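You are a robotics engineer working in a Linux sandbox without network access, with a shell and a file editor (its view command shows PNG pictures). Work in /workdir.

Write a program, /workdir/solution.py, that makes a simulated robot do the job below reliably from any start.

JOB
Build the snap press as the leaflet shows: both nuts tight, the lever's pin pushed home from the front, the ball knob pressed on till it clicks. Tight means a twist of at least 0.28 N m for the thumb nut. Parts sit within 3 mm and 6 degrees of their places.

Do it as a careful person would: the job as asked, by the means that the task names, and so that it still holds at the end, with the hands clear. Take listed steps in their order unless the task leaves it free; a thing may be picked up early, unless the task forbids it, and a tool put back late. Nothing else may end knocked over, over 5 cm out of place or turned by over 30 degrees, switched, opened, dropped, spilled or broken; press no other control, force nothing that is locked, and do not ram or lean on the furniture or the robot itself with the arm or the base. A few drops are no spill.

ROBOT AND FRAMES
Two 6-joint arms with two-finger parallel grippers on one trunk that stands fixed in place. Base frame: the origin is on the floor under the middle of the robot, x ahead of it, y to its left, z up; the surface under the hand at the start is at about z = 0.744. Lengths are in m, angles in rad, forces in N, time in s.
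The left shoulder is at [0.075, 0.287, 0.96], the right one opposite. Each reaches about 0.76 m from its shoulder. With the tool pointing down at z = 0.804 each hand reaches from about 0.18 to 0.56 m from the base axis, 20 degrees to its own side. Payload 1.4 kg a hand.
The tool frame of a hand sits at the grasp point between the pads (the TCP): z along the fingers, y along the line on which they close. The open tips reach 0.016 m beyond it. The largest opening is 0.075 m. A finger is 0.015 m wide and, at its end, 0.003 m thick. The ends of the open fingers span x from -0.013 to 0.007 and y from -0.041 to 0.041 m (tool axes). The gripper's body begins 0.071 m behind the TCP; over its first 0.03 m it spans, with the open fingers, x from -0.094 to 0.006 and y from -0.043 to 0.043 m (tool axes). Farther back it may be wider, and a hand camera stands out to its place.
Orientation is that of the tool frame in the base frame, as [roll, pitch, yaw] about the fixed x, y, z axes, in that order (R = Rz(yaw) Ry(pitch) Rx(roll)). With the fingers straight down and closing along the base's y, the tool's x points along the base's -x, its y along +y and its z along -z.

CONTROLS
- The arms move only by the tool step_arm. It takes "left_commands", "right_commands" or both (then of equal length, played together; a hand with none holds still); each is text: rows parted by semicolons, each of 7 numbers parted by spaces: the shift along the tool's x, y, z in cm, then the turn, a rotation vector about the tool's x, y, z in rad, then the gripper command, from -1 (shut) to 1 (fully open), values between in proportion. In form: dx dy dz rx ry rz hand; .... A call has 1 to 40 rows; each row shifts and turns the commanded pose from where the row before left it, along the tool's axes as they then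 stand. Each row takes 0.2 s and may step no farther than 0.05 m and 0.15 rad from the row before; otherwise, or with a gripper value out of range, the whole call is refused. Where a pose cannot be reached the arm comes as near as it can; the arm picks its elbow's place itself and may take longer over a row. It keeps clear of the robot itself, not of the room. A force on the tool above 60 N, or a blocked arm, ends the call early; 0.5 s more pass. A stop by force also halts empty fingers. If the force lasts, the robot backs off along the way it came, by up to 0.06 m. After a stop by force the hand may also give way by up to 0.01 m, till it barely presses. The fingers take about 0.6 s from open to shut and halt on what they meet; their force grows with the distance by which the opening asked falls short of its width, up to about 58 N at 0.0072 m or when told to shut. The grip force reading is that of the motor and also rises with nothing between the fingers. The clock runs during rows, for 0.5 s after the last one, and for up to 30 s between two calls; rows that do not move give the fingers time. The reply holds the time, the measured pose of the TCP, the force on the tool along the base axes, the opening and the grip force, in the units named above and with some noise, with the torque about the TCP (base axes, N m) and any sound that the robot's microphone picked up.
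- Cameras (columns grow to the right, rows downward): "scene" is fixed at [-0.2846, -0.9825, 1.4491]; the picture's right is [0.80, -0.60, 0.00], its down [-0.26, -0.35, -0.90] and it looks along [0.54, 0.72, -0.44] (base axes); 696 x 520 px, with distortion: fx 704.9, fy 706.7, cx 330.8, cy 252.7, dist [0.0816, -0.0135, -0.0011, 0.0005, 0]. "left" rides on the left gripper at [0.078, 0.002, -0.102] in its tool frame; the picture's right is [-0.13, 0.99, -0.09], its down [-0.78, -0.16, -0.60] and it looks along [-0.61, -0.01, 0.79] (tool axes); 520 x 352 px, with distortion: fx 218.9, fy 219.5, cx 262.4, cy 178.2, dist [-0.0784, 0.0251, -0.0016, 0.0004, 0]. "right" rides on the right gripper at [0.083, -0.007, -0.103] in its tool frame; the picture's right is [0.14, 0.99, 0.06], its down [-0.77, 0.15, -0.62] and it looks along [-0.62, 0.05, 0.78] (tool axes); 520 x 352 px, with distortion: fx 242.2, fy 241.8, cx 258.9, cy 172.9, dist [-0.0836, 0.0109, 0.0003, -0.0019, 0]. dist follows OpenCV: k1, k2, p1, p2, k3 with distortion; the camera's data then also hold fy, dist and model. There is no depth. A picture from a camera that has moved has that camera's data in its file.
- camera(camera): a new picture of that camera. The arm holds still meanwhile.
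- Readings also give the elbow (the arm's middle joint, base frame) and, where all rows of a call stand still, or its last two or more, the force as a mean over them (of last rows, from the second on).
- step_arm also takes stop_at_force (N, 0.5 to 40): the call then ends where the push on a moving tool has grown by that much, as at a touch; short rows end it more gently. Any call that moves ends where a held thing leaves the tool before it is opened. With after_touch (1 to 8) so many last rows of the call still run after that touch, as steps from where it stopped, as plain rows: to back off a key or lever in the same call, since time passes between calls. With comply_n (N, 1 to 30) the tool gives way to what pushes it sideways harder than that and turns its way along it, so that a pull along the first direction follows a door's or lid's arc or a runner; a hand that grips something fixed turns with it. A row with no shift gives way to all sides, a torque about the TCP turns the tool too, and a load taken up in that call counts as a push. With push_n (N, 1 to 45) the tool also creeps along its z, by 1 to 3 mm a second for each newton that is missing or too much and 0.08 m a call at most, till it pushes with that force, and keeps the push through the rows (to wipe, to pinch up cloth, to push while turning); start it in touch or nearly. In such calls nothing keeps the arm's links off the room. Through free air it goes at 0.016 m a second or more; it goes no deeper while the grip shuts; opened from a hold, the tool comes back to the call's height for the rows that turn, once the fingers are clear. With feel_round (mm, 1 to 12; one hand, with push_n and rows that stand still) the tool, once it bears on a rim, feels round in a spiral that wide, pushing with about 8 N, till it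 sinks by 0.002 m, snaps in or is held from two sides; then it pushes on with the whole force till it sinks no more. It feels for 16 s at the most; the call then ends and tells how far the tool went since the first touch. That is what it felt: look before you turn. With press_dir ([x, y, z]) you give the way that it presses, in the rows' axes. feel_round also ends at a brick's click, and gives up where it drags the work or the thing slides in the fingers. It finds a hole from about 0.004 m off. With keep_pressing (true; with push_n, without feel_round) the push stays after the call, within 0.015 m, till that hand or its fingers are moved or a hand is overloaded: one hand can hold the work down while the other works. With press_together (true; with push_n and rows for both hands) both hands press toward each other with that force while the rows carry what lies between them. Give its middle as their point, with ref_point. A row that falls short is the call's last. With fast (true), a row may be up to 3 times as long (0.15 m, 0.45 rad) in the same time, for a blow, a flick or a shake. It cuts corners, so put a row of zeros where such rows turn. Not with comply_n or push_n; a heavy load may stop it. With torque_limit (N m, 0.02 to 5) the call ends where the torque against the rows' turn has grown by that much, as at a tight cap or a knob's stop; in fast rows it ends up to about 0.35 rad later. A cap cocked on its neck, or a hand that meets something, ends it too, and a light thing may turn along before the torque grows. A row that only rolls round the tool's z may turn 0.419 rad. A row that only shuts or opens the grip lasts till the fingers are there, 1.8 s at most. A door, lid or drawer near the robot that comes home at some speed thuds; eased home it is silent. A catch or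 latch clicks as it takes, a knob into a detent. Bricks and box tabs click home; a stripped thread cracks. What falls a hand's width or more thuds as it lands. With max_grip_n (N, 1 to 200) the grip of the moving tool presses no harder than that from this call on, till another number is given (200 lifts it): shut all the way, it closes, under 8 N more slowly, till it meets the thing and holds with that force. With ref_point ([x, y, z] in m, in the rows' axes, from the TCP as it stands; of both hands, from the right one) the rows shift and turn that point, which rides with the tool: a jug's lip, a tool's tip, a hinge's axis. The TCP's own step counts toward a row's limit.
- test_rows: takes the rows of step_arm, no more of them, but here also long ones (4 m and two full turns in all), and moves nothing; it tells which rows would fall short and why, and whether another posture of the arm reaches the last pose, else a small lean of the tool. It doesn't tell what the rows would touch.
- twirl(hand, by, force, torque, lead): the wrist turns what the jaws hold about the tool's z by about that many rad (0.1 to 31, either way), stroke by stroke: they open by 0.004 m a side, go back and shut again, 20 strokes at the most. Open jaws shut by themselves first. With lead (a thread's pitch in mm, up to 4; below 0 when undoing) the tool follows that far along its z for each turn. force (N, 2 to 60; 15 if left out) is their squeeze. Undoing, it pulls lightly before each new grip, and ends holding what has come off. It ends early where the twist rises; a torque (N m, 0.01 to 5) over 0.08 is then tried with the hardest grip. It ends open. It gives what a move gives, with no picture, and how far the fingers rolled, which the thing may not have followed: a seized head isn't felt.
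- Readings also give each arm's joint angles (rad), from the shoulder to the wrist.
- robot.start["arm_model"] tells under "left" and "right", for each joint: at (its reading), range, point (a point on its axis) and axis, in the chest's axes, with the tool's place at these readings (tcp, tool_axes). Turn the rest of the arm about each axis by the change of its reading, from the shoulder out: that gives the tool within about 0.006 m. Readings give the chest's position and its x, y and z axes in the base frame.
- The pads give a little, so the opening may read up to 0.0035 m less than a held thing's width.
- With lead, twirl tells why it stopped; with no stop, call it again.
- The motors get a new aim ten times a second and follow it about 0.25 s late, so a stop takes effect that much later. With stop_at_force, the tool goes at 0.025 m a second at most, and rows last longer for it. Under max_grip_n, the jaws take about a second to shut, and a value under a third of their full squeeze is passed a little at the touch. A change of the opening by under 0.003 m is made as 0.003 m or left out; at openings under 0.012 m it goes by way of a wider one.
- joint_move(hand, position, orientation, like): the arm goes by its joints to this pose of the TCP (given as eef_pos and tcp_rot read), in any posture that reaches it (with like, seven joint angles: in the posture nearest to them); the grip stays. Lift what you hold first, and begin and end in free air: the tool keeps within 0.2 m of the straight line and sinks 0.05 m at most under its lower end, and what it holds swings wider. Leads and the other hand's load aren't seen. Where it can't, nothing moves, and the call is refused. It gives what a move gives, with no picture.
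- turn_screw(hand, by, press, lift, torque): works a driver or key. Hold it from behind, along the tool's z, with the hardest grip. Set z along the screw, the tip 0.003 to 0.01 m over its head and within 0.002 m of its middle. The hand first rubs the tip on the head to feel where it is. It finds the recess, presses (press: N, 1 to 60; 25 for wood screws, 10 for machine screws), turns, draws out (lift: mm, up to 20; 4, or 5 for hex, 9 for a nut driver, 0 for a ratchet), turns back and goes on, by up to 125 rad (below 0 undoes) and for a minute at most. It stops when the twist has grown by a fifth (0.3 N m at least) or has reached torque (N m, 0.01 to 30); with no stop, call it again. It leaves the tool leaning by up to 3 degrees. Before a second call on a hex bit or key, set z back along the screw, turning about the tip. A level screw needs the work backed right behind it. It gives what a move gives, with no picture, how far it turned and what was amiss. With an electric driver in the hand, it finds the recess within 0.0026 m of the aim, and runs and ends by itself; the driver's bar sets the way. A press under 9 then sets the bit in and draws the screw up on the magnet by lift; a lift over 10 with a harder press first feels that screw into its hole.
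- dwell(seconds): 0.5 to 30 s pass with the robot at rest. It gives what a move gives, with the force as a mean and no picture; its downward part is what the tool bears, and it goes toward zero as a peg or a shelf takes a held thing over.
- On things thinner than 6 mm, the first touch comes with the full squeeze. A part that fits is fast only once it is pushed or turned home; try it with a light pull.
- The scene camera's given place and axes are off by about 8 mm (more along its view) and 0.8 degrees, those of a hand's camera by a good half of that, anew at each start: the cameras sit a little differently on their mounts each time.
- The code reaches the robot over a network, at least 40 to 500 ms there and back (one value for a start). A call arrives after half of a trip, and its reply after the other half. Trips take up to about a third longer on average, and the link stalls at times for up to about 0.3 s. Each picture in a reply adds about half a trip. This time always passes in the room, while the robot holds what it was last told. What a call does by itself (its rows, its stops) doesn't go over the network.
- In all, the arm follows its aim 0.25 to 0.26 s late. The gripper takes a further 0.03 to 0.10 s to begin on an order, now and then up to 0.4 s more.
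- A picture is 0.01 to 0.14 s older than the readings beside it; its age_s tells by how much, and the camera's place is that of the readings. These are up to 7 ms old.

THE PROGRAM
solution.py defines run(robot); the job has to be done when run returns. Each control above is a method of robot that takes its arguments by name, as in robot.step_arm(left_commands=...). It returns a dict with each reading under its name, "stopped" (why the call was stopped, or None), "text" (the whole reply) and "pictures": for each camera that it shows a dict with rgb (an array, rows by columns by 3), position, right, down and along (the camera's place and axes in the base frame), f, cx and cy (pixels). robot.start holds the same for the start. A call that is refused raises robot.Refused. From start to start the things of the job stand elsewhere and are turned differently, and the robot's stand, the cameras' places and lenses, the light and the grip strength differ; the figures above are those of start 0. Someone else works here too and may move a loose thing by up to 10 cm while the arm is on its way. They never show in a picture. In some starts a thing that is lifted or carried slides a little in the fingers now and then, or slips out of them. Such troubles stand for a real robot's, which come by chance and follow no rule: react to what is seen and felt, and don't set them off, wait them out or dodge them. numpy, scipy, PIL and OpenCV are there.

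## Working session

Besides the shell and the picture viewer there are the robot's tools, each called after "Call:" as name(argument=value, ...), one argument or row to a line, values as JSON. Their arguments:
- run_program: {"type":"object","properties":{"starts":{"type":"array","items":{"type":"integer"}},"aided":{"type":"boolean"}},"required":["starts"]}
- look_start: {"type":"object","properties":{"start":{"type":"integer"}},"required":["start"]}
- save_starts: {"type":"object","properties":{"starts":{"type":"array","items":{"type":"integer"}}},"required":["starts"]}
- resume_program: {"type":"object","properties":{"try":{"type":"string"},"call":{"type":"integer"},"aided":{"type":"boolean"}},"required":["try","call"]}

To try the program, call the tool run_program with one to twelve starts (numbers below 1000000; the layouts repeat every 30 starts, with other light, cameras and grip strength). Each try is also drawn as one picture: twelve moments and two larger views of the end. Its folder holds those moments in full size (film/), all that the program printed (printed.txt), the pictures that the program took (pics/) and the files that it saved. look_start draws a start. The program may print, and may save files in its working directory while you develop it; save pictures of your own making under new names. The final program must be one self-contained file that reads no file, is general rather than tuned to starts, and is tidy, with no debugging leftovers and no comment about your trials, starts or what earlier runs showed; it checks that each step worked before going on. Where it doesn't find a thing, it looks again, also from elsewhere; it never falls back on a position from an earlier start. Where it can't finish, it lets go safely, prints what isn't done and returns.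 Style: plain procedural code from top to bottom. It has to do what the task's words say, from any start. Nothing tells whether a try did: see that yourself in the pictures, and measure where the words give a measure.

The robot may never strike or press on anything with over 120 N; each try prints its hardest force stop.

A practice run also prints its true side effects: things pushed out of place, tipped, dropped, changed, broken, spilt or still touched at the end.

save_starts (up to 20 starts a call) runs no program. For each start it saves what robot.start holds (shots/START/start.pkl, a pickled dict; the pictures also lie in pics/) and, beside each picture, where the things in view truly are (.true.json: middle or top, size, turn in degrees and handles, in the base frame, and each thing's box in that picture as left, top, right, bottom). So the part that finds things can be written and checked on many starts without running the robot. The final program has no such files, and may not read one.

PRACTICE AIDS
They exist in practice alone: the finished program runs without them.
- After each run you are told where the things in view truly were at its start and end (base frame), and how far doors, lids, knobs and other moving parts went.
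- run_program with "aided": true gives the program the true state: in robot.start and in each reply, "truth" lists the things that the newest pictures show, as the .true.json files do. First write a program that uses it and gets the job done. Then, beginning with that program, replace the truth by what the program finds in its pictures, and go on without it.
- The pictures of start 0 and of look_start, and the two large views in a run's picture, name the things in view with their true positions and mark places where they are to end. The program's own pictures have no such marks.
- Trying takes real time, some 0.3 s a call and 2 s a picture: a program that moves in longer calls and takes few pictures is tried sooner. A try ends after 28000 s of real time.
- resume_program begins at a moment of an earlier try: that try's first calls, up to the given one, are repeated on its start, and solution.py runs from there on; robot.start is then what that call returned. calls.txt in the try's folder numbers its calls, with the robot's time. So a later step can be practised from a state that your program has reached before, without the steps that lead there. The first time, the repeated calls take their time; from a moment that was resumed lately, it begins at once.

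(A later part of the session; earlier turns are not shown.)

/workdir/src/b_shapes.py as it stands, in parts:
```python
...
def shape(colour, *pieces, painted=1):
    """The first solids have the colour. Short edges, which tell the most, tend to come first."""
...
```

```bash
cd /workdir; cat src/g_clear.py src/h_grasps.py src/i_looking.py
```

```text
# ---------------------------------------------------------------- keeping clear
# The arm is a set of beads (x, y, z, radius), each in the frame of its link.


def beads(radius, xs, ys, zs):
    return np.transpose(grid(xs, ys, zs, radius)) * MM


FINGER_BEADS = np.vstack([beads(radius, np.linspace(far, near, count), 0.85 * radius, z) for z, far, near, radius, count in (
    (14, -4, 4, 2, 3), (10, -8, 4.5, 2.3, 3), (5, -12, 4, 2.8, 4), (-1, -16, 3.5, 3.3, 4), (-8, -21, 3, 4, 4),
    (-17, -26, 2, 5.5, 4), (-29, -32, 1, 8, 3), (-45, -40, -1, 12, 3), (-64, -82, -3, 13, 4))])
PALM_BEADS = np.vstack([beads(24, (-76, -44, -12), (-27, 0, 27), -84), beads(34, -44, 0, (-120, -150, -180))])
WRIST_BEADS = np.vstack([beads(44, 0, 0, 0), beads(36, (30, 74), 0, 40), beads(36, 74, 0, 64)])
FOREARM_BEADS = np.vstack([beads(55, 0, 0, 0), beads(40, np.linspace(40, 200, 5), 0, 60)])
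TRUNK = [solid for piece in (box((-200, 125), (-460, 460), (835, 895)), *[rod(58, (-70, 60), at / MM) for at in FOOT.values()])
         for solid in piece[0]]
TABLE_FRONT, WALL_BEHIND, WALL_LEFT = -0.19, 0.3, 0.495
FAR = 0.04
PARKED = {hand: joints_for(hand, shift(0.3, FOOT[hand][1] - 0.04, 1.03) @ pointing(-10)) for hand in HANDS}


def gripper_beads(hand, opening):
    """Centres in the tool's frame for each opening, and radii."""
    camera = apply(arms[hand]['mount'], -0.012 * EZ[None])[0]
    stalk = np.c_[np.linspace((-0.01, 0, -0.125), camera, 5), (0.012, 0.012, 0.012, 0.012, 0.021)]
    every = np.vstack([FINGER_BEADS, FINGER_BEADS * (1, -1, 1, 1), PALM_BEADS, stalk])
    side = np.repeat((0.5, -0.5, 0), (len(FINGER_BEADS), len(FINGER_BEADS), len(PALM_BEADS) + len(stalk)))
    return every[:, :3] + np.outer(opening, side)[..., None] * EY, every[:, 3]


def thing_beads(name, frames):
    rim = things[name]['shape']['rim'] * things[name]['size'] * MM
    return apply(frames, rim[:, :3]), rim[:, 3]


def held_by(hand):
    return [name for name, thing in things.items() if thing['hand'] == hand]


def arm_beads(hand, joints, opening, without=()):
    frames = joint_frames(hand, joints + arms[hand]['to_joints'] @ arms[hand]['errors'])
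    forearm, wrist, tool = [nudged(frames[k], foot_error(hand, frames[k])) for k in (2, 3, 6)]
    centres, radii = gripper_beads(hand, opening)
    groups = [(apply(tool, centres), radii), (apply(wrist, WRIST_BEADS[:, :3]), WRIST_BEADS[:, 3]),
              (apply(forearm, FOREARM_BEADS[:, :3]), FOREARM_BEADS[:, 3])]
    groups += [thing_beads(name, tool @ things[name]['frame']) for name in held_by(hand) if name not in without]
    return np.concatenate([group[0] for group in groups], 1), np.hstack([group[1] for group in groups])


def gaps_to_room(centres, radii, without=(), floor=True):
    """How far beads are from the table, the walls, the trunk and the things."""
    points, radii = centres.reshape(-1, 3), np.broadcast_to(radii, centres.shape[:-1]).ravel()
    x, y, z = apply(inverse(frame_of('base')), points).T
    gaps = np.minimum(z if floor else 1, np.minimum(WALL_BEHIND - x, WALL_LEFT - y))
    x, y, z = points.T.copy()
    near = x < 0.18 + radii
    gaps[near] = np.minimum(gaps[near], distance_to(TRUNK, points[near] / MM) * MM)
    for name in present():
        if name not in without and not things[name]['hand']:
            form, frame, size = things[name]['shape'], frame_of(name), things[name]['size'] * MM
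            corners = apply(frame, np.transpose(grid(*zip(form['low'], form['high']))) * size)
            low, high = corners.min(0) - FAR, corners.max(0) + FAR
            near = (y + radii > low[1]) & (y - radii < high[1]) & (x + radii > low[0]) & (x - radii < high[0]) & (z - radii < high[2])
            if near.any():
                gaps[near] = np.minimum(gaps[near], distance_to(form['solids'], apply(inverse(frame), points[near]) / size) * size)
    return np.minimum(gaps - radii, FAR).reshape(centres.shape[:-1])


def gaps_of(hand, joints, opening, without=(), beside=None):
    """The gap and the radius of each bead in each posture; beside are the other arm's postures."""
    centres, radii = arm_beads(hand, joints, opening, without)
    gaps, other = gaps_to_room(centres, radii, without), arms[OTHER[hand]]
    others, sizes = arm_beads(OTHER[hand], other['joints'][None] if beside is None else beside, other['width'], without)
    others, sizes = others.reshape(-1, 3), np.tile(sizes, len(others))
    near = ((centres > others.min(0) - 0.1) & (centres < others.max(0) + 0.1)).all(-1)
    apart = np.ones(gaps.shape)
    apart[near] = np.hstack([(cdist(part, others) - 1.3 * sizes).min(1) for part in np.array_split(centres[near], near.sum() // 5000 + 1)])
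    return np.minimum(gaps, apart - 1.3 * radii), radii


def within_reach(joints):
    joints = np.clip(joints, LOWEST + 0.05, HIGHEST - 0.05)
    bend = np.maximum(STRETCHED + 0.4 - joints[..., 2:3], 0)
    return joints + bend * (0, -0.5, 1, -0.5, 0, 0)


def between(start, end, stride):
    count = int(np.max(np.abs(end - start) / stride)) + 1
    return start + np.outer(np.arange(1, count + 1) / count, end - start)


def through(stops, stride):
    return np.vstack([between(a, b, stride) for a, b in zip(stops, stops[1:])])


def free_way(hand, goal):
    """Postures between which the joints can move straight, from the present one to the goal; or None."""
    arm = arms[hand]
    ends = np.array([arm['joints'], goal])
    tools, opening = tool_at(hand, ends), max(arm['width'], arm['opening'])
    needed = np.minimum(gaps_of(hand, ends, opening)[0].min(1), 0.012) - 0.001
    best, lowest = None, np.inf
    for attempt in range(400):
        if attempt >= 30 and best is not None:
            break
        daring = min(attempt / 60, 1)
        lifts = np.c_[RANDOM.normal(size=(2, 2)) * 0.06 * daring, RANDOM.uniform(0, 0.16, 2) * (attempt > 0)]
        stops = within_reach(joints_for(hand, pose(lifts) @ tools) + RANDOM.normal(size=(2, 6)) * (0, 0, 0, 0.3, 0.3, 0.3) * daring)
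        stops = np.vstack([ends[0], stops, ends[1]]) if attempt else ends
        path = through(stops, STRIDE / 4)
        gaps = gaps_of(hand, path, opening)[0].min(1)
        from_ends = (np.abs(path[:, None] - ends) / STRIDE).max(2)
        cost = len(path) + 12 * ((1 - gaps / FAR) ** 2).sum()
        if cost < lowest and (gaps > np.minimum((needed + 0.004 * from_ends).min(1), 0.011)).all():
            best, lowest = stops, cost
    return best


# ---------------------------------------------------------------- grasps

PAD = 0.01
ROUND = turn(EZ, np.arange(0, 360, 15))
TWO_WAYS = turn(EZ, [0, 180])
# For each kind: the turns that leave it as it is, and its pinches as (point in mm, closing axis, width, cost).
PINCHES = {
    'die table': (TWO_WAYS, [((0, y, 10), EX, 52, abs(y) / 60) for y in (0, 14, -14, 28, -28)]
                  + [((0, 28.2, 10.5), EY, 27.5, 0.6)]),
    'lower die': (ROUND, [((0, 0, 9.5), EX, 22, 0), ((0, 0, 5), EX, 22, 0.5)]),
    'fence': (TWO_WAYS, [((0, y, 23), EX, 16, abs(y) / 60) for y in (0, 16, -16, 32, -32)]
              + [((0, y, 13.5), EZ, 27, 0.5) for y in (0, 25)]),
    'spring': (ROUND, [((0, 0, 36), EX, 20.4, 0), ((0, 0, 43), EX, 20.4, 0.3)]),
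    'guide bar': (TWO_WAYS, [((0, y, z), EX, 30, abs(y) / 60 + z / 30) for y in (0, 20, -20, 40, -40) for z in (4, 10)]),
    'ram': (ROUND, [((0, 0, 42), EX, 12, 0), ((0, 0, 54), EX, 12, 0.3)]),
    'head': (pose()[None], [((0, y, z), EX, 30, abs(y + 5) / 60 + z / 60) for y in (-45, -25, -5, 15, 35) for z in (4, 10)]
             + [((0, -25, 46), EX, 24, 0.2), ((0, -25, 51), EY, 24, 0.2)] + [((0, y, 7), EZ, 14, 0.6) for y in (10, 30)]),
    'nut': (ROUND, [((0, 0, 10), EX, 28, 0)]),
    'lever': (turn(EY, [0, 180]), [((0, y, 0), axis, width, abs(y - 62) / 80) for y in (45, 62, 80, 98) for axis, width in ((EX, 10), (EZ, 18))]),
    'pin': (ROUND, [((0, 0, 9.5), EX, 18, 0)]),
    'knob': (ROUND, [((0, 0, 11.5), EX, 33.2, 0)]),
}
# For each part, in the leaflet's order: what it sits on, its place there, and the heights over
# that place (mm) at which it has to find an opening on its way down.
SEATS = {
    'die table': ('base', shift(z=17), (14,)),
    'lower die': ('base', shift(z=31), (13,)),
    'fence': ('base', shift(39, 0, 17), (18,)),
    'spring 1': ('base', shift(0, 70, 17), (110, 85)),
    'spring 2': ('base', shift(0, -70, 17), (110, 85)),
    'guide bar': ('base', shift(z=67), (60, 35)),
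    'ram': ('guide bar', shift(z=12), (26,)),
    'head': ('base', shift(z=102), (39, 25)),
    'nut 1': ('base', shift(0, 70, 116), (11,)),
    'nut 2': ('base', shift(0, -70, 116), (11,)),
    'lever': ('head', pose(PIVOT), (20,)),
    'pin': ('head', pose(PIVOT) @ shift(x=-12) @ turn(EY, -90), (27,)),
    'knob': ('lever', shift(y=138) @ turn(EX, -90), (20,)),
}
ON_PEGS = {'lower die': 13, 'ram': 26, 'pin': 27, 'spring': 6, 'nut': 6}
JAW_PLAY = 0.005


def grasps_of(name, hand):
    """Tool poses in the thing's frame, with their widths and costs."""
    thing = things[name]
    symmetries, pinches = PINCHES[kind_of(name)]
    which, flip, tilt = grid(range(len(pinches)), (0,) if symmetries is ROUND else (0, 180), np.arange(0, 360, 7.5))
    points, axes, widths, costs = [np.array(column, float)[which] for column in zip(*pinches)]
    widths *= thing['size'] * MM
    tools = pose(points * thing['size'] * MM, np.cross(EY, axes) * np.pi / 2) @ turn(EZ, flip) @ turn(EY, tilt) @ shift(z=-PAD)
    centres, radii = gripper_beads(hand, widths + 2 * JAW_PLAY)
    gaps = distance_to(thing['shape']['solids'], apply(tools, centres) / (thing['size'] * MM)) * thing['size'] * MM - radii
    free = gaps.min(1) > 0.001
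    return tools[free], widths[free], costs[free]


def backed_off(tools, distance):
    return pose(distance * unit(0.5 * EZ - tools[..., :3, 2])) @ tools


def postures_meanwhile(hand, name):
    """Where an arm is while the other handles a thing: parked, or at the seat of what it holds itself."""
    for held in set(held_by(hand)) - {name}:
        return joints_wanted(hand, over_seat(held, np.outer((0, 0.03), EZ)))
    return PARKED[hand][None]


def cost_of(name, hand, tools, openings, lifts):
    """How hard it is to reach tool poses with open fingers, and to raise the thing by lifts from there."""
    ease = np.minimum((0.3 - tools[:, 2, 2]) * 5, 1)
    beside = postures_meanwhile(OTHER[hand], name)
    stages = [tools, backed_off(tools, 0.035), pose(lifts) @ tools]
    possible = np.flatnonzero(ease > 0)
    for stage in stages:
        ease[possible] = np.minimum(ease[possible], room_to_move(joints_wanted(hand, stage[possible])) / 0.15)
        possible = np.flatnonzero(ease > 0)
    for stage in stages:
        for part in np.array_split(possible, len(possible) // 1500 + 1) if len(possible) else ():
            gaps, radii = gaps_of(hand, joints_wanted(hand, stage[part]), openings[part], [name], beside)
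            ease[part] = np.minimum(ease[part], (gaps / np.minimum(radii, 0.015)).min(1))
        possible = np.flatnonzero(ease > 0)
    return np.where(ease > 0, 0.5 / np.maximum(ease, 0.01) - 0.5 + 0.6 * (1 + tools[:, 2, 2]), np.inf)


def costs_at(name, hand, frames, rise, grasps, widths):
    """The cost of each grasp with the thing at each frame, and the tool poses that go with it."""
    tools = (frames[:, None] @ PINCHES[kind_of(name)][0])[:, None] @ grasps[:, None]
    openings = np.broadcast_to(widths[:, None] + 2 * JAW_PLAY, tools.shape[:3])
    costs = cost_of(name, hand, tools.reshape(-1, 4, 4), openings.ravel(), rise).reshape(tools.shape[:3])
    costs += 0.1 * (tools[..., :2, 0] * unit(tools[..., :2, 3] - FOOT[hand][:2])).sum(-1) + 0.1
    return costs.min(2), np.take_along_axis(tools, costs.argmin(2)[..., None, None, None], 2)[:, :, 0]


def seat_of(name):
    return placed(*SEATS[name][:2])


def costs_at_seat(name, hand, grasps, widths):
    seat = seat_of(name)
    costs, tools = costs_at(name, hand, seat[None], seat[:3, 2] * (SEATS[name][2][0] + 10) * MM, grasps, widths)
    return costs[0], tools[0]


def lift_for(name):
    return EZ * (ON_PEGS.get(kind_of(name), 0) + 15) * MM


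def resting_places(name):
    """Frames in which the thing could be set down on a free part of the table."""
    kind, thing = kind_of(name), things[name]
    count = len(PINCHES[kind][0])
    x, y = grid(np.arange(-0.14, 0.15, 0.02), np.arange(-0.46, 0.45, 0.02))
    x, y = x + RANDOM.uniform(-0.01, 0.01, len(x)), y + RANDOM.uniform(-0.01, 0.01, len(x))
    up = frame_of(name)[2, :3]
    stances = [pose()] + [turn(EY, -90 * np.sign(up[0]))] * bool(abs(up[0]) > 0.8 and count < 3)
    places = []
    for stance, yaw in itertools.product(stances, np.arange(0, 360 / (1 if kind == 'lever' else count), 30)):
        rest = turn(EZ, yaw) @ stance @ pose(-thing['shape']['middle'] * MM)
        centres, radii = thing_beads(name, rest)
        frames = frame_of('base') @ shift(x, y, -centres[:, 2].min()) @ rest
        centres, radii = thing_beads(name, frames)
        room = np.minimum(gaps_to_room(centres, radii, [name], floor=False), apply(inverse(frame_of('base')), centres)[..., 0] - TABLE_FRONT).min(1)
        reach = np.sort([length(frames[:, :2, 3] - at[:2]) for at in FOOT.values()], 0)
        merit = np.where(room > 0.012, 8 * room - np.abs(reach[0] - 0.38) - 0.5 * np.abs(reach[1] - 0.38), -1)
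        places += list(frames[best_apart(merit, np.c_[x, y] / 0.06, 8 if count > 2 else 3)])
    return np.array(places).reshape(-1, 4, 4)


def onward_costs(name, regrasp):
    """For each hand its grasps, their widths and what it costs to reach the seat with them; also
    resting places and what it costs to reach the seat from these."""
    options, places = {}, resting_places(name) if regrasp else np.zeros((0, 4, 4))
    for hand in HANDS:
        grasps, widths, costs = grasps_of(name, hand)
        if set(held_by(hand)) <= {name}:
            options[hand] = dict(grasps=grasps, widths=widths, own=costs, onward=2 * (costs + costs_at_seat(name, hand, grasps, widths)[0]))
    from_place = np.full(len(places), np.inf)
    if len(places):
        at_place = {hand: costs_at(name, hand, places, 0.02 * EZ, option['grasps'], option['widths'])[0] for hand, option in options.items()}
        for _ in range(3):
            from_place = 2 + np.min([(at_place[hand] + option['onward']).min(1) for hand, option in options.items()], 0)
            for hand, option in options.items():
                option['onward'] = np.minimum(option['onward'], option['own'] + (at_place[hand] + from_place[:, None]).min(0))
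    return options, places, from_place


def choose_grasp(name):
    """The cost, hand, grasp and width that best begin the thing's way to its seat."""
    frame = frame_of(name)
    for regrasp in (False, True):
        choices = []
        for hand, option in onward_costs(name, regrasp)[0].items():
            costs, tools = costs_at(name, hand, frame[None], lift_for(name), option['grasps'], option['widths'])
            best = (costs[0] + option['onward']).argmin()
            choices.append((costs[0, best] + option['onward'][best], hand, inverse(frame) @ tools[0, best], option['widths'][best]))
        if min(choices)[0] < 3:
            break
    return min(choices)


# ---------------------------------------------------------------- looking

ROUGH = ('leaflet', 'parts board', 'other board')
VIEWS = {'left': ((-0.07, 0.17, 0), (-0.05, 0.31, 0), (0.04, 0.33, 20)), 'right': ((-0.05, -0.22, 0), (0.04, -0.31, 20), (-0.03, -0.42, 8))}


def go(hand, joints):
    stops = free_way(hand, joints)
    if stops is None:
        raise Trouble('the %s arm finds no free way' % hand)
    if not follow(hand, through(stops, STRIDE)):
        raise Trouble('the %s arm was stopped' % hand)


def park(hand):
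    if np.abs(arms[hand]['joints'] - PARKED[hand]).max() > 0.1:
        go(hand, PARKED[hand])


def look(hand, names=None):
    """Takes a picture and fits things to it."""
    shot = develop(hand, state['robot'].camera(camera=hand)['pictures'][hand])
    if not held_by(hand):
        fit_fingers(shot)
    refit([shot], names)
    return shot


def refit(shots, names=None):
    now = state['readings']
    for shot in shots:
        take_readings(shot['readings'])
        shot['grippers'] = gripper_solids('left') + gripper_solids('right')
        shot['camera'] = camera_frame(shot['hand'])
        for name in present() if names is None else names:
            if kind_of(name) not in ROUGH and shot['seen'].get(name, 0) <= 0.4:
                if (fit_thing(shot, name) or 1) <= 0.4 and name == 'base':
                    slots = arms[shot['hand']]['slots'][PLAY]
                    state['spread'][slots, slots] += np.square([0.003] + [0.002] * 3 + [0.008] * 3)
                    fit_thing(shot, name)
    take_readings(now)


def viewpoint(hand, points, beside=None, nearest=0.11, without=()):
    """A posture from which the camera sees the points well; given the other arm's postures, also from another side than it."""
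    arm, centre, count = arms[hand], points.mean(0), 2500
    tools = pointing(*RANDOM.uniform((-110, -10, -60), (110, 70, 60), (count, 3)).T)
    distances = nearest + RANDOM.uniform(0, 0.4, count) ** 2
    rays = unit(RANDOM.uniform((-0.7, -0.45, 1), (0.7, -0.1, 1), (count, 3))) * distances[:, None]
    tools = pose(centre) @ tools @ pose(-apply(arm['mount'], rays))
    joints, eyes = joints_wanted(hand, tools), (tools @ arm['mount'])[:, :3, 3]
    merit = (room_to_move(joints) > 0.08) / distances / (6 + length(joints - arm['joints']))
    if beside is not None:
        merit *= length(np.cross(unit(eyes - centre), unit(camera_frame(OTHER[hand])[:3, 3] - centre)))
    merit[merit > 0] *= ramp(gaps_of(hand, joints[merit > 0], arm['opening'], beside=beside)[0].min(1), 0.018, 0.03)
    best = np.argsort(-merit)[:40]
    bodies = all_bodies(without) + gripper_solids(OTHER[hand])
    merit = merit[best] * [0.1 + np.mean(depth_behind(eyes[k], points, bodies, 2) < 0.003) for k in best]
    return joints[best[merit.argmax()]] if merit.max() > 0 else None


def look_from(hand, x, y, pitch):
    """A view from high up, given from the middle of the base."""
    place = np.maximum(frame_of('base')[:2, 3] + (x, y), (0.25, -1))
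    heading = np.arctan2(*(place - FOOT[hand][:2])[::-1]) / DEG
    go(hand, within_reach(joints_for(hand, shift(*place, table_height() + 0.2) @ pointing(heading / 3, pitch))))
    return look(hand)


def meet_base(hand):
    """Looks for the base from the start, then from further places."""
    side, shots = np.sign(FOOT[hand][1]), []
    arms[hand]['opening'] = OPEN
    for x, y in ((0.31, 0.11), (0.36, 0.1), (0.33, 0.17), (0.27, 0.1), (0.38, 0.13)):
        goal = joints_for(hand, shift(x, 0.03 + side * y, 0.98) @ pointing(-side * 15, 12))
        follow(hand, between(arms[hand]['joints'], goal, STRIDE))
        shots.append(look(hand, []))
        if len(shots) > 1 and find_base(hand, shots[-2:]):
            refit(shots)
            return shots
    raise Trouble('the base is not to be seen')


def find_on(name, board, height, shots):
    middle = frame_of(board)[:2, 3] - frame_of('base')[:2, 3]
    half = np.abs(frame_of(board)[:2, 1]) * (SHAPES[board]['high'][1] - 22) * MM + 0.005
    find(name, shots, middle - half, middle + half, 0.02, height=height, yaws=[0])


def survey():
    left, right = meet_base('left'), meet_base('right')
    ahead = (-6, -2, 2, 6)
    find('leaflet 1', left + right, (0.06, -0.12), (0.18, 0.06), 0, yaws=ahead)
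    left += [look_from('left', *view) for view in VIEWS['left']]
    right += [look_from('right', *view) for view in VIEWS['right']]
    find('leaflet 2', right, (0, -0.76), (0.2, -0.62), 0, yaws=ahead)
    for name in ('spring 1', 'spring 2'):
        find(name, right, (-0.14, -0.45), (0.06, -0.1), 0, height=24, yaws=[0])
    middle = (frame_of('spring 1') + frame_of('spring 2'))[:2, 3] / 2 - frame_of('base')[:2, 3]
    find('peg board', right, middle - (0.02, 0.05), middle + (0.02, 0.05), 0)
    find('rack', right, (-0.02, -0.4), (0.15, -0.15), 0)
    for name in ('nut 1', 'nut 2'):
        find_on(name, 'peg board', 24, right)
    for name in ('lower die', 'ram', 'pin'):
        find_on(name, 'rack', 36, right)
    find('parts board', left, (-0.15, 0.12), (0.1, 0.42))
    find('other board', right, (-0.18, -0.65), (0.08, -0.38))
    refit(left + right)
    find('head', left, (-0.2, -0.1), (0.3, 0.5), 0.08)
    for name in ('guide bar', 'lever', 'die table'):
        find(name, left, (-0.2, 0), (0.3, 0.5))
    for name in ('fence', 'knob'):
        find(name, right, (-0.2, -0.55), (0.3, 0))
    refit(left + right)


def find_near(name, shots, spot, reach):
    middle = spot[:2] - frame_of('base')[:2, 3]
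    find(name, shots, middle - reach, middle + reach, 0.08)
    if name not in present():
        return False
    for shot in shots:
        shot['seen'].pop(name, None)
    refit(shots, [name])
    things[name]['lost'] = max(shot['seen'].get(name, 0) for shot in shots) < 0.45
    print('find_near', name, [round(shot['seen'].get(name, 0), 2) for shot in shots], frame_of(name)[:3, 3])
    return not things[name]['lost']


def seek(name):
    """Finds a thing that is no longer where it was: from nearby, else all over the table."""
    spot, shots = np.r_[frame_of(name if name in things else 'base')[:2, 3], table_height() + 0.03], []
    free = [hand for hand in HANDS if not held_by(hand)]
    hand = min(free, key=lambda hand: length(spot - FOOT[hand]))
    park(OTHER[hand])
    for distance in (0.2, 0.22, 0.3):
        arms[hand]['opening'] = OPEN
        view = viewpoint(hand, spot[None], nearest=distance)
        if view is not None:
            go(hand, view)
            shots.append(look(hand))
            if find_near(name, shots, spot, 0.65 * distance):
                return
    for hand in free:
        park(OTHER[hand])
        shots += [look_from(hand, *view) for view in VIEWS[hand]]
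    if not find_near(name, shots, frame_of('base')[:3, 3] + 0.05 * EX, np.array([0.25, 0.55])):
        raise Trouble('the %s is not to be seen' % name)
```

```bash
cd /workdir; cat src/j_handling.py src/k_fitting.py src/l_nuts.py; cat tools/driver.py tools/hx.py tools/resume.sh tools/lg.sh tools/lib.py tools/ed.py
```

```text
# ---------------------------------------------------------------- taking and setting down


def approach(name, hand, grasp, width):
    """Brings the open fingers round a thing, looking on the way whether it is still there."""
    arm = arms[hand]
    for distance, play, least in ((0.09, 0.015, 0.4), (0.035, JAW_PLAY, 0.35), (0.005, JAW_PLAY, 0.25)):
        arm['opening'] = min(width + 2 * play, OPEN)
        tool = backed_off(frame_of(name) @ grasp, distance)
        if distance > 0.01:
            go(hand, within_reach(joints_wanted(hand, tool)) if distance > 0.05 else joints_wanted(hand, tool))
        else:
            glide(hand, backed_off(tool, 0.017), 0.006)
            glide(hand, tool, 0.006)
        if look(hand)['seen'].get(name, 1) <= least:
            things[name]['lost'] = True
            glide(hand, backed_off(arm['tool'], max(0.035 - distance, 0)), 0.008)
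            raise Trouble('the %s is not where it was' % name)
    for _ in range(3):
        if length((frame_of(name) @ grasp - arm['tool'])[:3, 3]) > 0.002:
            glide(hand, frame_of(name) @ grasp, 0.003)


def grip(name, hand, grasp, width):
    arm, thing = arms[hand], things[name]
    set_jaws(hand, 0)
    print('grip', name, hand, 'w %.1f %.1f s %.3f' % (width * 1000, arm['width'] * 1000, things[name]['size']), (difference(inverse(arm['tool']) @ frame_of(name), inverse(grasp)) * 1000).round(1)[:3])
    if not -0.004 < arm['width'] - width < 0.002:
        set_jaws(hand, width + 2 * JAW_PLAY)
        glide(hand, backed_off(arm['tool'], 0.035), 0.008)
        loosen(name, doubt_of(3, 1, 2, 4))
        raise Trouble('the fingers missed the ' + name)
    if name == 'die table' and abs(arm['width'] - 0.052 * thing['size']) < 0.002:
        fuse(slopes_of(name)[6:], np.log([(arm['width'] + 0.00085) / 0.052 / thing['size']]), 0.002)
    slopes = tool_slopes(hand, frame_of(name)[:3, 3])
    slopes[:6], slopes[6] = 0, slopes_of(name)[6]
    frame = nudged(inverse(grasp), difference(inverse(arm['tool']) @ frame_of(name), inverse(grasp)) * (1, 0, 1, 0, 1, 0))
    believe(name, arm['tool'] @ frame, thing['size'], slopes, np.array([1, 0.4, 1, 10, 20, 10, 0]) * MM, hand)


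def watch(name, hands):
    """Looks how a held thing sits in the fingers and by the press."""
    built = [other for other in SEATS if other in things and things[other]['built']]
    loosen(name, doubt_of(0.05, 0.05, 0.1, 0.1))
    for hand in hands:
        shot = look(hand, ['base'] + built[-4:] + [name])
        for slide in (0.003, 0.008):
            if shot['seen'].get(name, 1) <= 0.4 and hand == things[name]['hand']:
                loosen(name, slide * np.array([1, 0.1, 1, 4, 25, 4, 0]))
                refit([shot], [name])
                print('slid?', name, shot['seen'][name])


def pick_up(name):
    if name not in present():
        seek(name)
    cost, hand, grasp, width = choose_grasp(name)
    print('pick', name, hand, round(cost, 1))
    if np.isinf(cost):
        raise Trouble('no grasp reaches the ' + name)
    park(OTHER[hand])
    approach(name, hand, grasp, width)
    grip(name, hand, grasp, width)
    glide(hand, pose(lift_for(name)) @ arms[hand]['tool'], 0.005, np.zeros(6))
    watch(name, [hand])


def let_go(name):
    hand = things[name]['hand']
    arm = arms[hand]
    believe(name, frame_of(name), things[name]['size'], slopes_of(name), doubt_of(1, 1, 1.5, 1.5))
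    glide(hand, arm['tool'], load=np.zeros(6))
    set_jaws(hand, arm['width'] + 2 * JAW_PLAY)
    glide(hand, backed_off(arm['tool'], 0.035), 0.008)
    return look(hand)['seen'].get(name, 1) > 0.4


def put_down(name, frame):
    hand = things[name]['hand']
    go(hand, joints_wanted(hand, tool_for(name, shift(z=0.02) @ frame)))
    watch(name, [hand])
    for height in (0.008, -0.003):
        glide(hand, tool_for(name, shift(z=height) @ frame), 0.004, np.zeros(6))
    let_go(name)


def tool_for(name, frame):
    return frame @ inverse(things[name]['frame'])


def ready_for_seat(name):
    """Whether the held thing can reach its seat; if not, it is set down for a better grasp."""
    hand = things[name]['hand']
    grasp, width = inverse(things[name]['frame'])[None], np.array([arms[hand]['width']])
    (cost,), (tool,) = costs_at_seat(name, hand, grasp, width)
    print('carry', name, round(cost, 1))
    if cost > 2.5:
        _, places, onward = onward_costs(name, True)
        costs, tools = costs_at(name, hand, places, 0.02 * EZ, grasp, width)
        best = (costs[:, 0] + onward).argmin()
        if costs[best, 0] + onward[best] < 2 * cost:
            put_down(name, tools[best, 0] @ things[name]['frame'])
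            return False
        if np.isinf(cost):
            raise Trouble('the %s cannot be set down' % name)
    things[name]['frame'] = inverse(tool) @ seat_of(name)
    return True


# ---------------------------------------------------------------- fitting parts
# The joints stick and slip by more than the parts' clearance. So a part is leaned, set down short of
# its opening and dragged across it: its edge dips in, and the opening guides it.

PEGS = ('lower die', 'ram', 'lever', 'pin')
PRESS_FITS = ('pin', 'knob')
LEAN = 5 * DEG


def leading_end(name):
    return scaled(shift(z=things[name]['shape']['low'][2]), things[name]['size'])


def offset_of(name):
    """How far the leading end of a part is from its place, in the seat's axes."""
    return (inverse(seat_of(name) @ leading_end(name)) @ frame_of(name) @ leading_end(name))[:3, 3]


def over_seat(name, offset, lean=(0, 0, 0)):
    return tool_for(name, seat_of(name) @ leading_end(name) @ pose(offset, lean) @ inverse(leading_end(name)))


def move_part(name, offset, lean=(0, 0, 0), force=None):
    hand, point = things[name]['hand'], (frame_of(name) @ leading_end(name))[:3, 3]
    glide(hand, over_seat(name, offset, lean), 0.004, None if force is None else torques_for(hand, point, seat_of(name)[:3, :3] @ force))
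    print('      ', (np.array(offset) * 1000).round(1), force, (offset_of(name) * 1000).round(1), rel(name)[3:].round(1), arms[hand]['force'])
    return offset_of(name)


def ways_across(name, mouth):
    """The directions in which a part can be dragged, each with its lean, the best first."""
    hand, kind = things[name]['hand'], kind_of(name)
    ways = (turn(EZ, (45, 135, 225, 315)) if kind == 'die table' else ROUND[::2] if PINCHES[kind][0] is ROUND else TWO_WAYS)[:, :3, 0]
    leans = np.cross(EZ, ways) * (LEAN if kind in PEGS else -LEAN)
    joints = joints_wanted(hand, over_seat(name, mouth * EZ, leans))
    gaps = gaps_of(hand, joints, arms[hand]['width'], [name])[0].min(1)
    in_plane = np.abs(ways @ (inverse(things[name]['frame'])[:3, 1]))
    order = np.argsort(in_plane - 10 * np.minimum(room_to_move(joints), 0.1) - 300 * np.minimum(gaps, 0.003))
    return [(ways[k], leans[k]) for k in order[:4] if k == order[0] or room_to_move(joints[k]) > -0.05]


def drag_in(name, mouth, way, lean, hands):
    side, hover = np.cross(EZ, way), (mouth + 0.004) * EZ - 0.003 * way
    move_part(name, offset_of(name) * (1, 1, 0) + (mouth + 0.008) * EZ, lean, np.zeros(3))
    move_part(name, hover + 0.002 * EZ, lean)
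    watch(name, hands)
    for _ in range(4):
        miss = move_part(name, hover, lean) - hover
        if abs(miss @ side) < 0.0006 and length(miss) < 0.002:
            break
    aside = np.zeros(3)
    for step in range(9):
        offset = move_part(name, (mouth - 0.001) * EZ + (step - 3) * MM * way + aside, lean, 0.45 * step * way - 2.5 * EZ)
        aside -= 0.5 * side * (offset @ side)
        if offset[2] < mouth - 0.004 or offset @ way > 0.003:
            break
    if length(offset[:2]) > 0.005:
        return False
    if name in PRESS_FITS:
        return press_in(name, mouth - 0.005, 22)
    return start_thread(name, mouth) if kind_of(name) == 'nut' else sink(name, mouth - 0.009, 3)


def sink(name, level, tries):
    """Lowers a part that has found its opening, rocking it and pressing harder where it sticks."""
    offset, stuck = offset_of(name), 0
    centre, lowest = np.clip(offset[:2], -0.001, 0.001), offset[2]
    while offset[2] > level + 0.002 and stuck < tries:
        rock = min(stuck, 3) * np.array([np.cos(2.4 * stuck), np.sin(2.4 * stuck), (-1) ** stuck])
        offset = move_part(name, (*centre, max(level, offset[2] - 0.015)), rock * DEG, rock * (0.4, 0.4, 0) - 1.5 * stuck * EZ)
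        stuck, lowest = (0, offset[2]) if offset[2] < lowest - 0.0015 else (stuck + 1, lowest)
    return stuck < tries


def press_in(name, level, most):
    """Pushes a tight part in as far as a level or a click, rocking it and pushing harder where it sticks."""
    offset, push = offset_of(name), 4
    for step in range(30):
        if offset[2] < level or push > most or length(offset[:2]) > 0.006 or state['clicked']:
            break
        rock = 1.2 * DEG * np.array([np.cos(2.4 * step), np.sin(2.4 * step), (-1) ** step])
        before, offset = offset, move_part(name, (offset[2] - 0.002) * EZ, rock, -push * EZ)
        push += 3 * (offset[2] > before[2] - 0.001)
    return offset[2] < level or state['clicked']


def call_other_eye(name, mouth):
    """Brings the free hand's camera to the part; gives the hands that see it."""
    hand, form = things[name]['hand'], things[name]['shape']
    other = OTHER[hand]
    points = apply(frame_of(name), form['rim'][form['rim'][:, 2] < form['low'][2] + 20, :3] * MM)
    beside = joints_wanted(hand, over_seat(name, np.outer((0, mouth / 2, mouth + 0.01), EZ)))
    view = viewpoint(other, points, beside, 0.12 + form['high'][1] * 0.5 * MM, [name])
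    if view is None:
        return [hand]
    go(other, view)
    return [hand, other]


def insert(name):
    """Brings a held part over its seat and into each opening on its way."""
    hand, mouths = things[name]['hand'], np.array(SEATS[name][2]) * things[name]['size'] * MM
    hands = [hand, OTHER[hand]] if held_by(OTHER[hand]) else [hand]
    go(hand, joints_wanted(hand, over_seat(name, (mouths[0] + 0.018) * EZ)))
    watch(name, hands)
    move_part(name, (mouths[0] + 0.008) * EZ)
    for mouth in mouths[kind_of(name) in ('spring', 'guide bar'):]:
        ways = ways_across(name, mouth)
        for attempt in range(9):
            if attempt == 8 or not sink(name, mouth + 0.008, 6):
                draw_back(name, 'does not go in')
            if attempt == 2 and len(hands) == 1:
                move_part(name, (mouth + 0.008) * EZ, force=np.zeros(3))
                hands = call_other_eye(name, mouth)
            if offset_of(name)[2] < mouth - 0.006 or drag_in(name, mouth, *ways[attempt % len(ways)], hands):
                break
        print('entered', name, attempt + 1)


def draw_back(name, reason):
    move_part(name, (SEATS[name][2][0] + 20) * MM * EZ, force=EZ)
    raise Trouble('the %s %s' % (name, reason))


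def set_in(name):
    insert(name)
    if not sink(name, 0, 8) and offset_of(name)[2] > 0.004:
        draw_back(name, 'sticks')
    move_part(name, offset_of(name) - 0.002 * EZ, force=-2 * EZ)


def screw_on(name):
    hand = things[name]['hand']
    _, tools = widest_stroke(name, [(hand, inverse(things[name]['frame']), arms[hand]['width'])])
    things[name]['frame'] = inverse(tools[max(len(tools) // 2 - 2, 0)])
    insert(name)


def is_seated(name):
    return length(offset_of(name)) < 0.003 and frame_of(name)[:3, 2] @ seat_of(name)[:3, 2] > np.cos(6 * DEG)


def take(name):
    """Gets a part into a hand in such a way that it can go to its seat."""
    for _ in range(5):
        if name not in things or not things[name]['hand']:
            pick_up(name)
        park(OTHER[things[name]['hand']])
        if ready_for_seat(name):
            return things[name]['hand']
    raise Trouble('the %s does not come to hand' % name)


def build_in(name):
    for _ in range(7):
        try:
            if name not in things or not things[name]['hand']:
                pick_up(name)
            park(OTHER[things[name]['hand']])
            if ready_for_seat(name):
                (screw_on if kind_of(name) == 'nut' else set_in)(name)
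                seen = let_go(name)
                if kind_of(name) == 'nut':
                    tighten(name)
                print('placed', name, seen, rel(name).round(1))
                things[name]['built'] = True
                believe_on(name, *SEATS[name][:2], doubt_of(0.3, 0.3, 0.3, 0.3))
                return
        except Trouble as trouble:
            print('TROUBLE', trouble)
    raise Trouble('the %s is not fitted' % name)


# ---------------------------------------------------------------- the nuts

TIGHT = 0.28
PITCH = 1.25
STEP = 7.5
STROKE = turn(EZ, -np.arange(0, 600, STEP))


def widest_stroke(name, holds):
    """Of the holds (hand, grasp, width), the hand that turns a nut farthest at one go, and its tool poses in the seat's frame."""
    strokes = []
    for hand, grasp, width in holds:
        tools = STROKE @ grasp
        costs = cost_of(name, hand, seat_of(name) @ tools, np.full(len(tools), width + 3 * JAW_PLAY), 0.02 * EZ)
        for limit in (1.2, 5):
            for run in np.split(np.arange(len(tools)), np.flatnonzero(costs > limit)):
                if len(run) > 3:
                    strokes.append((len(run) / limit * (limit + 0.8 - costs[run[1:]].mean()) / limit, hand, tools[run[1:]]))
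    if not strokes:
        raise Trouble('no hand can turn the ' + name)
    return max(strokes, key=lambda stroke: stroke[0])[1:]


def start_thread(name, mouth):
    """Turns a nut on a little and tries it with a light pull."""
    for angle in (0, -15, -30):
        low = move_part(name, (mouth - 0.002) * EZ, angle * DEG * EZ, -2.5 * EZ)
    high = move_part(name, low + 0.004 * EZ, -30 * DEG * EZ, 2 * EZ)
    return high[2] < low[2] + 0.005 and length(high[:2]) < 0.004


def tighten(name):
    """Runs a nut down with a grip that slips on it once it is snug, then twists it tight with the full grip."""
    hand, tools = widest_stroke(name, [(hand, *hold) for hand in HANDS for hold in zip(*grasps_of(name, hand)[:2])])
    arm, size, snug = arms[hand], things[name]['size'] * MM, False
    width, height = 28 * size, max(offset_of(name)[2], 0)
    print('tighten', name, hand, len(tools), round(np.arccos(-tools[0, 2, 2]) / DEG), round(height * 1000, 1))
    park(OTHER[hand])
    arm['opening'] = width + 3 * JAW_PLAY
    go(hand, joints_wanted(hand, backed_off(seat_of(name) @ shift(z=height) @ tools[0], 0.035)))
    look(hand)
    for _ in range(int(12 * 360 / STEP / (len(tools) - 1))):
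        stroke = seat_of(name) @ shift(z=max(height, 0) + 0.001) @ tools
        glide(hand, stroke[0], 0.006)
        set_jaws(hand, 0 if snug else width - 0.003)
        if snug and arm['width'] < width - 0.005:
            break
        for part in np.array_split(stroke[1:], len(stroke) - 1 if snug else 1):
            follow(hand, joints_wanted(hand, part), np.zeros(6))
            height -= len(part) * STEP / 360 * PITCH * size
            twist = arm['torque'][2]
            print('      stroke %.1f mm %.2f Nm' % (height * 1000, twist), arm['width'], arm['squeeze'], arm['force'])
            if twist > 2 * TIGHT:
                break
        set_jaws(hand, width + 3 * JAW_PLAY)
        if snug and twist > 2 * TIGHT:
            glide(hand, backed_off(arm['tool'], 0.035), 0.008)
            print('tight', name, round(height * 1000, 1), twist)
            return
        follow(hand, joints_wanted(hand, stroke[::-1]))
        snug = twist > 0.6 * TIGHT or height < -0.0015
    set_jaws(hand, width + 3 * JAW_PLAY)
    glide(hand, backed_off(arm['tool'], 0.035), 0.008)
    raise Trouble('the %s does not get tight' % name)


import sys; sys.path.insert(0,'/workdir/tools')
from hx import *
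def run(robot):
    t0=time.time(); begin(Rob(robot))
    try:
        survey()
        for name in list(SEATS)[:8]:
            save(name)
            build_in(name)
    except Trouble as e: say(e)
    except Exception:
        import traceback; say(traceback.format_exc()[-900:])
    save('end'); say(time.time()-t0)
"""dev harness: counts calls, saves annotated pictures and checkpoints"""
import os; os.environ['OMP_NUM_THREADS']='1'
import lib
from lib import *
_log=open('log.txt','w',1); say=print
def print(*a): say(*a,file=_log)
lib.print=print
class Rob:
    def __init__(s,r,n=0): s.r=r; s.n=n; s.start=r.start; s.Refused=r.Refused; s.truth={}; s.last=None
    def __getattr__(s,k):
        f=getattr(s.r,k)
        def g(**a):
            o=f(**a); s.n+=1; s.last=o
            for t in o.get('truth') or []: s.truth[t['name']]=t
            if k!='camera':
                ex=[l for l in o['text'].split('\n') if l and 'joints allow' not in l and not l.startswith(('time','left_','right_','chest','stops so far','head pan'))]
                if ex or o['stopped']: print('   [%d]'%s.n,o['stopped'] or '',' | '.join(ex)[:300])
            return o
        return g
_look=lib.look
QUIET=[0]
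def look(hand,names=None):
    s=_look(hand,names); n=state['robot'].n
    pickle.dump(dict(hand=hand,picture=state['robot'].last['pictures'][hand],readings=state['readings'],arms=arms,spread=np.float32(state['spread']),things={k:{a:b for a,b in t.items() if a!='shape'} for k,t in things.items()},seen=s['seen']),open('s%04d.pkl'%n,'wb'))
    if things: cv2.imwrite('a%04d%s.jpg'%(n,hand[0]),draw(s,2),[1,88])
    if not QUIET[0]: print('   look',n,hand[0],' '.join('%s%.0f%s'%(k[:2],v*100,'!'*int(s['jolted'][k])) for k,v in s['seen'].items()))
    return s
lib.look=look
def save(tag=''):
    n=state['robot'].n; print('CHECKPOINT',n,tag,'t=%.0f'%state['readings']['time'])
    pickle.dump((arms,{k:{a:b for a,b in t.items() if a!='shape'} for k,t in things.items()},{k:v for k,v in state.items() if k not in('robot','shots')}),open('c%d.pkl'%n,'wb'))
def restore(robot,run,n):
    a,t,s=pickle.load(open('/workdir/runs/%s/c%d.pkl'%(run,n),'rb')); arms.clear(); arms.update(a); things.clear(); things.update(t); state.update(s,robot=Rob(robot,n))
    for k,t in things.items(): t['shape']=SHAPES[kind_of(k)]
    state.setdefault('clicked',False)
    old=[arms[h]['read'] for h in HANDS]
    if 'left_eef_pos' in robot.start: take_readings(robot.start)
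    print('restored; differs',[np.round(length(o[:3,3]-arms[h]['read'][:3,3])*1000,1) for o,h in zip(old,HANDS)])
TN={'die table':'die table','fence':'edge fence','guide bar':'guide bar','head':'press head','lever':'press lever','knob':'ball knob','rack':'pin rack','peg board':'peg board','parts board':'parts board','spring':'return spring','nut':'thumb nut','lower die':'lower die','pin':'pivot pin','ram':'ram'}
def rel(name):
    """pose of a thing against its seat, mm and degrees"""
    d=difference(inverse(seat_of(name))@frame_of(name),pose()); return np.r_[d[:3]*1000,d[3:]/DEG].round(2)
lib.rel=rel; lib.save=save
#!/bin/bash
# resume.sh RUN CALL FROM TO : writes a dev solution.py that goes on from a checkpoint
cat > /workdir/solution.py <<F
import sys; sys.path.insert(0,'/workdir/tools')
from hx import *
def run(robot):
    restore(robot,'$1',$2)
    try:
        for name in list(SEATS)[$3:$4]:
            save(name)
            build_in(name)
    except Trouble as e: say(e)
    except Exception:
        import traceback; say(traceback.format_exc()[-900:])
    save('end')
F
#!/bin/bash
cat /workdir/runs/$1*/log.txt | sed -E 's/ +/ /g; s/\[ /[/g; s/ \]/]/g; s/(\.[0-9])[0-9]{2,}/\1/g; s/\. / /g; s/\.\]/]/g' | cut -c1-${2:-130}
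"""dev: loads the source parts into one namespace"""
import glob,pickle,sys,time,os
for _f in sorted(glob.glob('/workdir/src/*.py')): exec(compile(open(_f).read(),_f,'exec'))
np.set_printoptions(precision=3,suppress=True,linewidth=200)
def tile(ims,n,path='/workdir/view/a.png'):
    ims=list(ims)
    while len(ims)%n: ims.append(ims[0]*0)
    cv2.imwrite(path,np.vstack([np.hstack(ims[i:i+n]) for i in range(0,len(ims),n)]))
def survey_shots(i): return pickle.load(open('/workdir/survey/%d.pkl'%i,'rb'))
def readpose(r,h): return pose(r[h+'_eef_pos'],Rotation.from_euler('xyz',r[h+'_tcp_rot']).as_rotvec())
def campose(p):
    M=np.eye(4); u,_,v=np.linalg.svd(np.c_[p['right'],p['down'],p['along']]); M[:3,:3]=u@v; M[:3,3]=p['position']; return M
def truth_of(S):
    out=[]
    for p in S:
        for t in p.get('truth') or []:
            if not any(o['name']==t['name'] and np.linalg.norm(np.subtract(o['centre'],t['centre']))<0.01 for o in out): out.append(t)
    return out
def draw(shot,k=2,names=None,extra=None):
    im=cv2.resize(np.uint8(np.clip(shot['rgb'][:,:,::-1],0,255)),None,fx=k,fy=k,interpolation=cv2.INTER_CUBIC)
    def dots(u,col):
        for a in u: cv2.circle(im,tuple(np.round(((a+.5)*k-.5)*8).astype(int).tolist()),5,col,-1,cv2.LINE_AA,3)
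    for n in (present() if names is None else names):
        t=things[n]; e=visible_edges(shot,t['shape']['edges'],frame_of(n),t['size'],all_bodies())
        if len(e): dots(outline(e,inverse(shot['camera'])@frame_of(n),t['size'],shot['f'])[1],(0,255,255) if shot['seen'].get(n,1)>0.4 else (255,0,255))
    if extra is not None: dots(extra,(255,255,0))
    return np.ascontiguousarray(im[::-1,::-1])
class Fake: pass
def fake_begin(S):
    r=Fake(); r.start=dict(S[0]['state'],pictures={'left':S[0],'right':S[1]}); begin(r)
def plot(series,w=520,h=260,title=''):
    im=np.full((h,w,3),255,np.uint8); lo=min(np.min(y) for y,_,_ in series); hi=max(np.max(y) for y,_,_ in series)+1e-9
    cv2.line(im,(0,int(h-10-(0-lo)/(hi-lo)*(h-20))),(w,int(h-10-(0-lo)/(hi-lo)*(h-20))),(220,220,220))
    for y,c,t in series:
        P=np.c_[np.linspace(5,w-5,len(y)),h-10-(np.array(y)-lo)/(hi-lo)*(h-20)].astype(np.int32); cv2.polylines(im,[P],False,[(0,0,255),(0,160,0),(255,0,0),(200,0,200),(0,170,220),(0,0,0)][c],t,cv2.LINE_AA)
    cv2.putText(im,'%s %.1f..%.1f'%(title,lo,hi),(4,12),0,.45,(0,0,0)); return im
import json
def ckpt(run,n):
    a,t,s=pickle.load(open('/workdir/runs/%s/c%d.pkl'%(run,n),'rb')); arms.clear(); arms.update(a); things.clear(); things.update(t); state.update(s)
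    for k,t in things.items(): t['shape']=SHAPES[kind_of(k)]
def picture(path):
    p=json.load(open(path[:-4]+'.json')); p['rgb']=cv2.imread(path)[:,:,::-1]; return p
def loadshot(run,n):
    d=pickle.load(open('/workdir/runs/%s/s%04d.pkl'%(run,n),'rb')); arms.clear(); arms.update(d['arms']); things.clear(); things.update(d['things']); state.update(spread=np.float64(d['spread'])+1e-11*np.eye(len(d['spread'])),readings=d['readings'])
    for k,t in things.items(): t['shape']=SHAPES[kind_of(k)]
    s=develop(d['hand'],d['picture']); s['grippers']=gripper_solids('left')+gripper_solids('right'); s['was']=d['seen']; return s
import glob
def sub(a,b,count=1):
    hits=[f for f in sorted(glob.glob('/workdir/src/*.py')) if a in open(f).read()]
    n=sum(open(f).read().count(a) for f in hits)
    if n!=count: print('!! %d matches: %s'%(n,a[:70])); return
    for f in hits: s=open(f).read(); open(f,'w').write(s.replace(a,b))
def func(text):
    """replaces the top-level function of the same name"""
    import re
    text=text.strip('\n')+'\n\n\n'; name=re.match(r'def (\w+)',text).group(1)
    for f in sorted(glob.glob('/workdir/src/*.py')):
        s=open(f).read(); m=re.search(r'^def %s\(.*?(?=^\S|\Z)'%name,s,re.S|re.M)
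        if m: open(f,'w').write(s[:m.start()]+text+s[m.end():]); return
    print('!! no function',name)
```

```bash
cd /workdir; ls runs | tail -22; ls runs/026_start18 | grep -v '^[as]0' | head -30; ls runs/026_start18/film; sed -n 98,126p runs/026_start18/calls.txt | cut -c1-150; tools/lg.sh 026_start18 | sed -n 55,80p
```

```text
022_start60
022_start90
023_start16
024_start16
025_start0
025_start16
025_start5
025_start7
026_start18
026_start24
026_start26
026_start5
027_start26
028_start26
029_start26
030_start26
031_start18
032_start18
033_start18
034_start18
035_start18
036_start18
c100.pkl
c148.pkl
c187.pkl
c20.pkl
c230.pkl
c266.pkl
c296.pkl
c373.pkl
c72.pkl
calls.txt
film
film.png
log.txt
pics
printed.txt
solution.py
00_0s.png
01_45s.png
02_75s.png
03_99s.png
04_129s.png
05_160s.png
06_205s.png
07_260s.png
08_326s.png
09_404s.png
10_499s.png
11_594s.png
98 164.1 s step_arm
99 166.1 s step_arm
100 166.3 s camera
101 173.1 s step_arm
102 173.3 s camera
103 175.3 s step_arm
104 175.5 s camera
105 177.1 s step_arm
106 178.6 s step_arm
107 178.8 s camera
108 180.4 s step_arm
109 181.6 s step_arm
110 183.1 s step_arm
111 184.9 s step_arm
112 185.2 s camera
113 193.6 s step_arm
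114 193.8 s camera
115 195.4 s step_arm
116 196.7 s step_arm
117 197.9 s step_arm
118 199.4 s step_arm
119 201.2 s step_arm
120 201.4 s camera
121 205.4 s step_arm
122 205.6 s camera
123 207.3 s step_arm
124 207.6 s camera
125 209.5 s step_arm
126 211.1 s step_arm
 look 86 r ba58! di67 lo61
 [0 0 20.7] None [1.5 0.2 20] [0.1 0 0] [-1 -1 -0.7]
 [1.5 0.2 20.7] [0 0 0] [4.1 -2 17.7] [-0.3 -4.5 -0] [1.7 0.4 -1]
 [3 -0 18.7] None [1.2 -1.3 14.6] [-0.4 -4.3 -0] [1.7 1.5 -0.4]
 look 90 r ba53 di67 lo52
 [3 -0 16.7] None [0.8 -1.3 12.7] [-0.2 -4.7 0] [0.9 1.3 -1.1]
 [3 -0 16.7] None [3.3 0.6 16.9] [0.1 -5.1 0] [2.3 0.6 -1.9]
 [3 -0 11.7] [-0 0 -2.5] [1.6 -1 6.7] [-0.1 -4.8 0] [-0.9 0.6 0.5]
 [1 -1 3.7] [0 0 0] [6.9 -1.7 5.1] [-0 -1.4 -0.1] [-0.8 -1.4 -0.7]
entered lower die 1
 [1 -1 0] [0 0 0] [6.8 -1.8 -1.5] [-0.2 -1.1 -0.1] [0.9 -0.6 -0.1]
 [6.8 -1.8 -3.5] [-0 -0 -2] [9 -2.6 -2.3] [-0.3 -0.9 0.1] [-1 -0.5 2.2]
 look 100 r ba56 pe81 ra82 lo71 di67
placed lower die True [1.5 0.4 -2.4 -0.4 -1.8 0.5]
CHECKPOINT 100 fence t=166
pick fence right 3.8
 look 102 r ra68 ra53 fe71
 look 104 r ra69 fe66!
 look 107 r fe61
grip fence right w 15.6 15.1 s 0.9 [0.3 0.7 0.5]
 look 112 r fe63
carry fence inf
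 look 114 r ba68! di82 fe76
 look 120 r ba70 gu66 le69! di79 fe77
pick fence right 1.4
 look 122 r ba66 lo51 he34 gu85 le56 di74 fe79
```

View /workdir/start0/pics/000_scene.png

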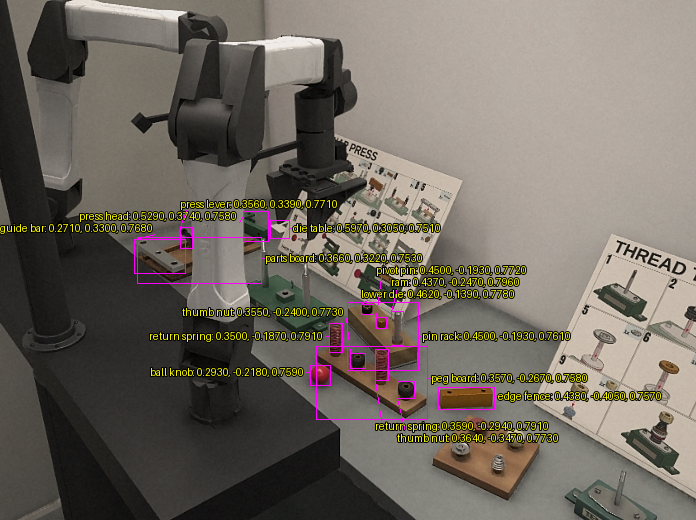

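```bash
cd /workdir/tools; cat mm.py; python mm.py 026_start18 0.4 3 100 102 112 114 120 122; python - <<E
import cv2,numpy as np
a=cv2.imread('/workdir/view/a.png'); f=[cv2.imread('/workdir/runs/026_start18/film/'+n) for n in ('05_160s.png','06_205s.png')]
f=np.hstack(f); f=cv2.resize(f,(a.shape[1],f.shape[0]*a.shape[1]//f.shape[1])); cv2.imwrite('/workdir/view/a.png',np.vstack([a,f]))
E
```

```text
"""mm.py RUN scale cols [crop x0,y0,x1,y1] n n n : montage of annotated pictures"""
import sys,glob,cv2,numpy as np
run,k,cols=sys.argv[1],float(sys.argv[2]),int(sys.argv[3]); a=sys.argv[4:]; crop=None; ims=[]
for x in a:
    if ',' in x: crop=eval(x); continue
    if '_start' in x: run=x; continue
    f=min(glob.glob('/workdir/runs/%s/a[0-9]*.jpg'%run),key=lambda f:abs(int(f[-9:-5])-int(x))) if x.isdigit() else '/workdir/runs/%s/%s'%(run,x); im=cv2.imread(f)
    if crop: im=im[crop[1]:crop[3],crop[0]:crop[2]]
    im=cv2.resize(im,None,fx=k,fy=k,interpolation=cv2.INTER_AREA if k<1 else cv2.INTER_CUBIC); cv2.putText(im,x,(3,13),0,.45,(0,255,0)); ims.append(im)
while len(ims)%cols: ims.append(ims[0]*0)
cv2.imwrite('/workdir/view/a.png',np.vstack([np.hstack(ims[i:i+cols]) for i in range(0,len(ims),cols)]))
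```

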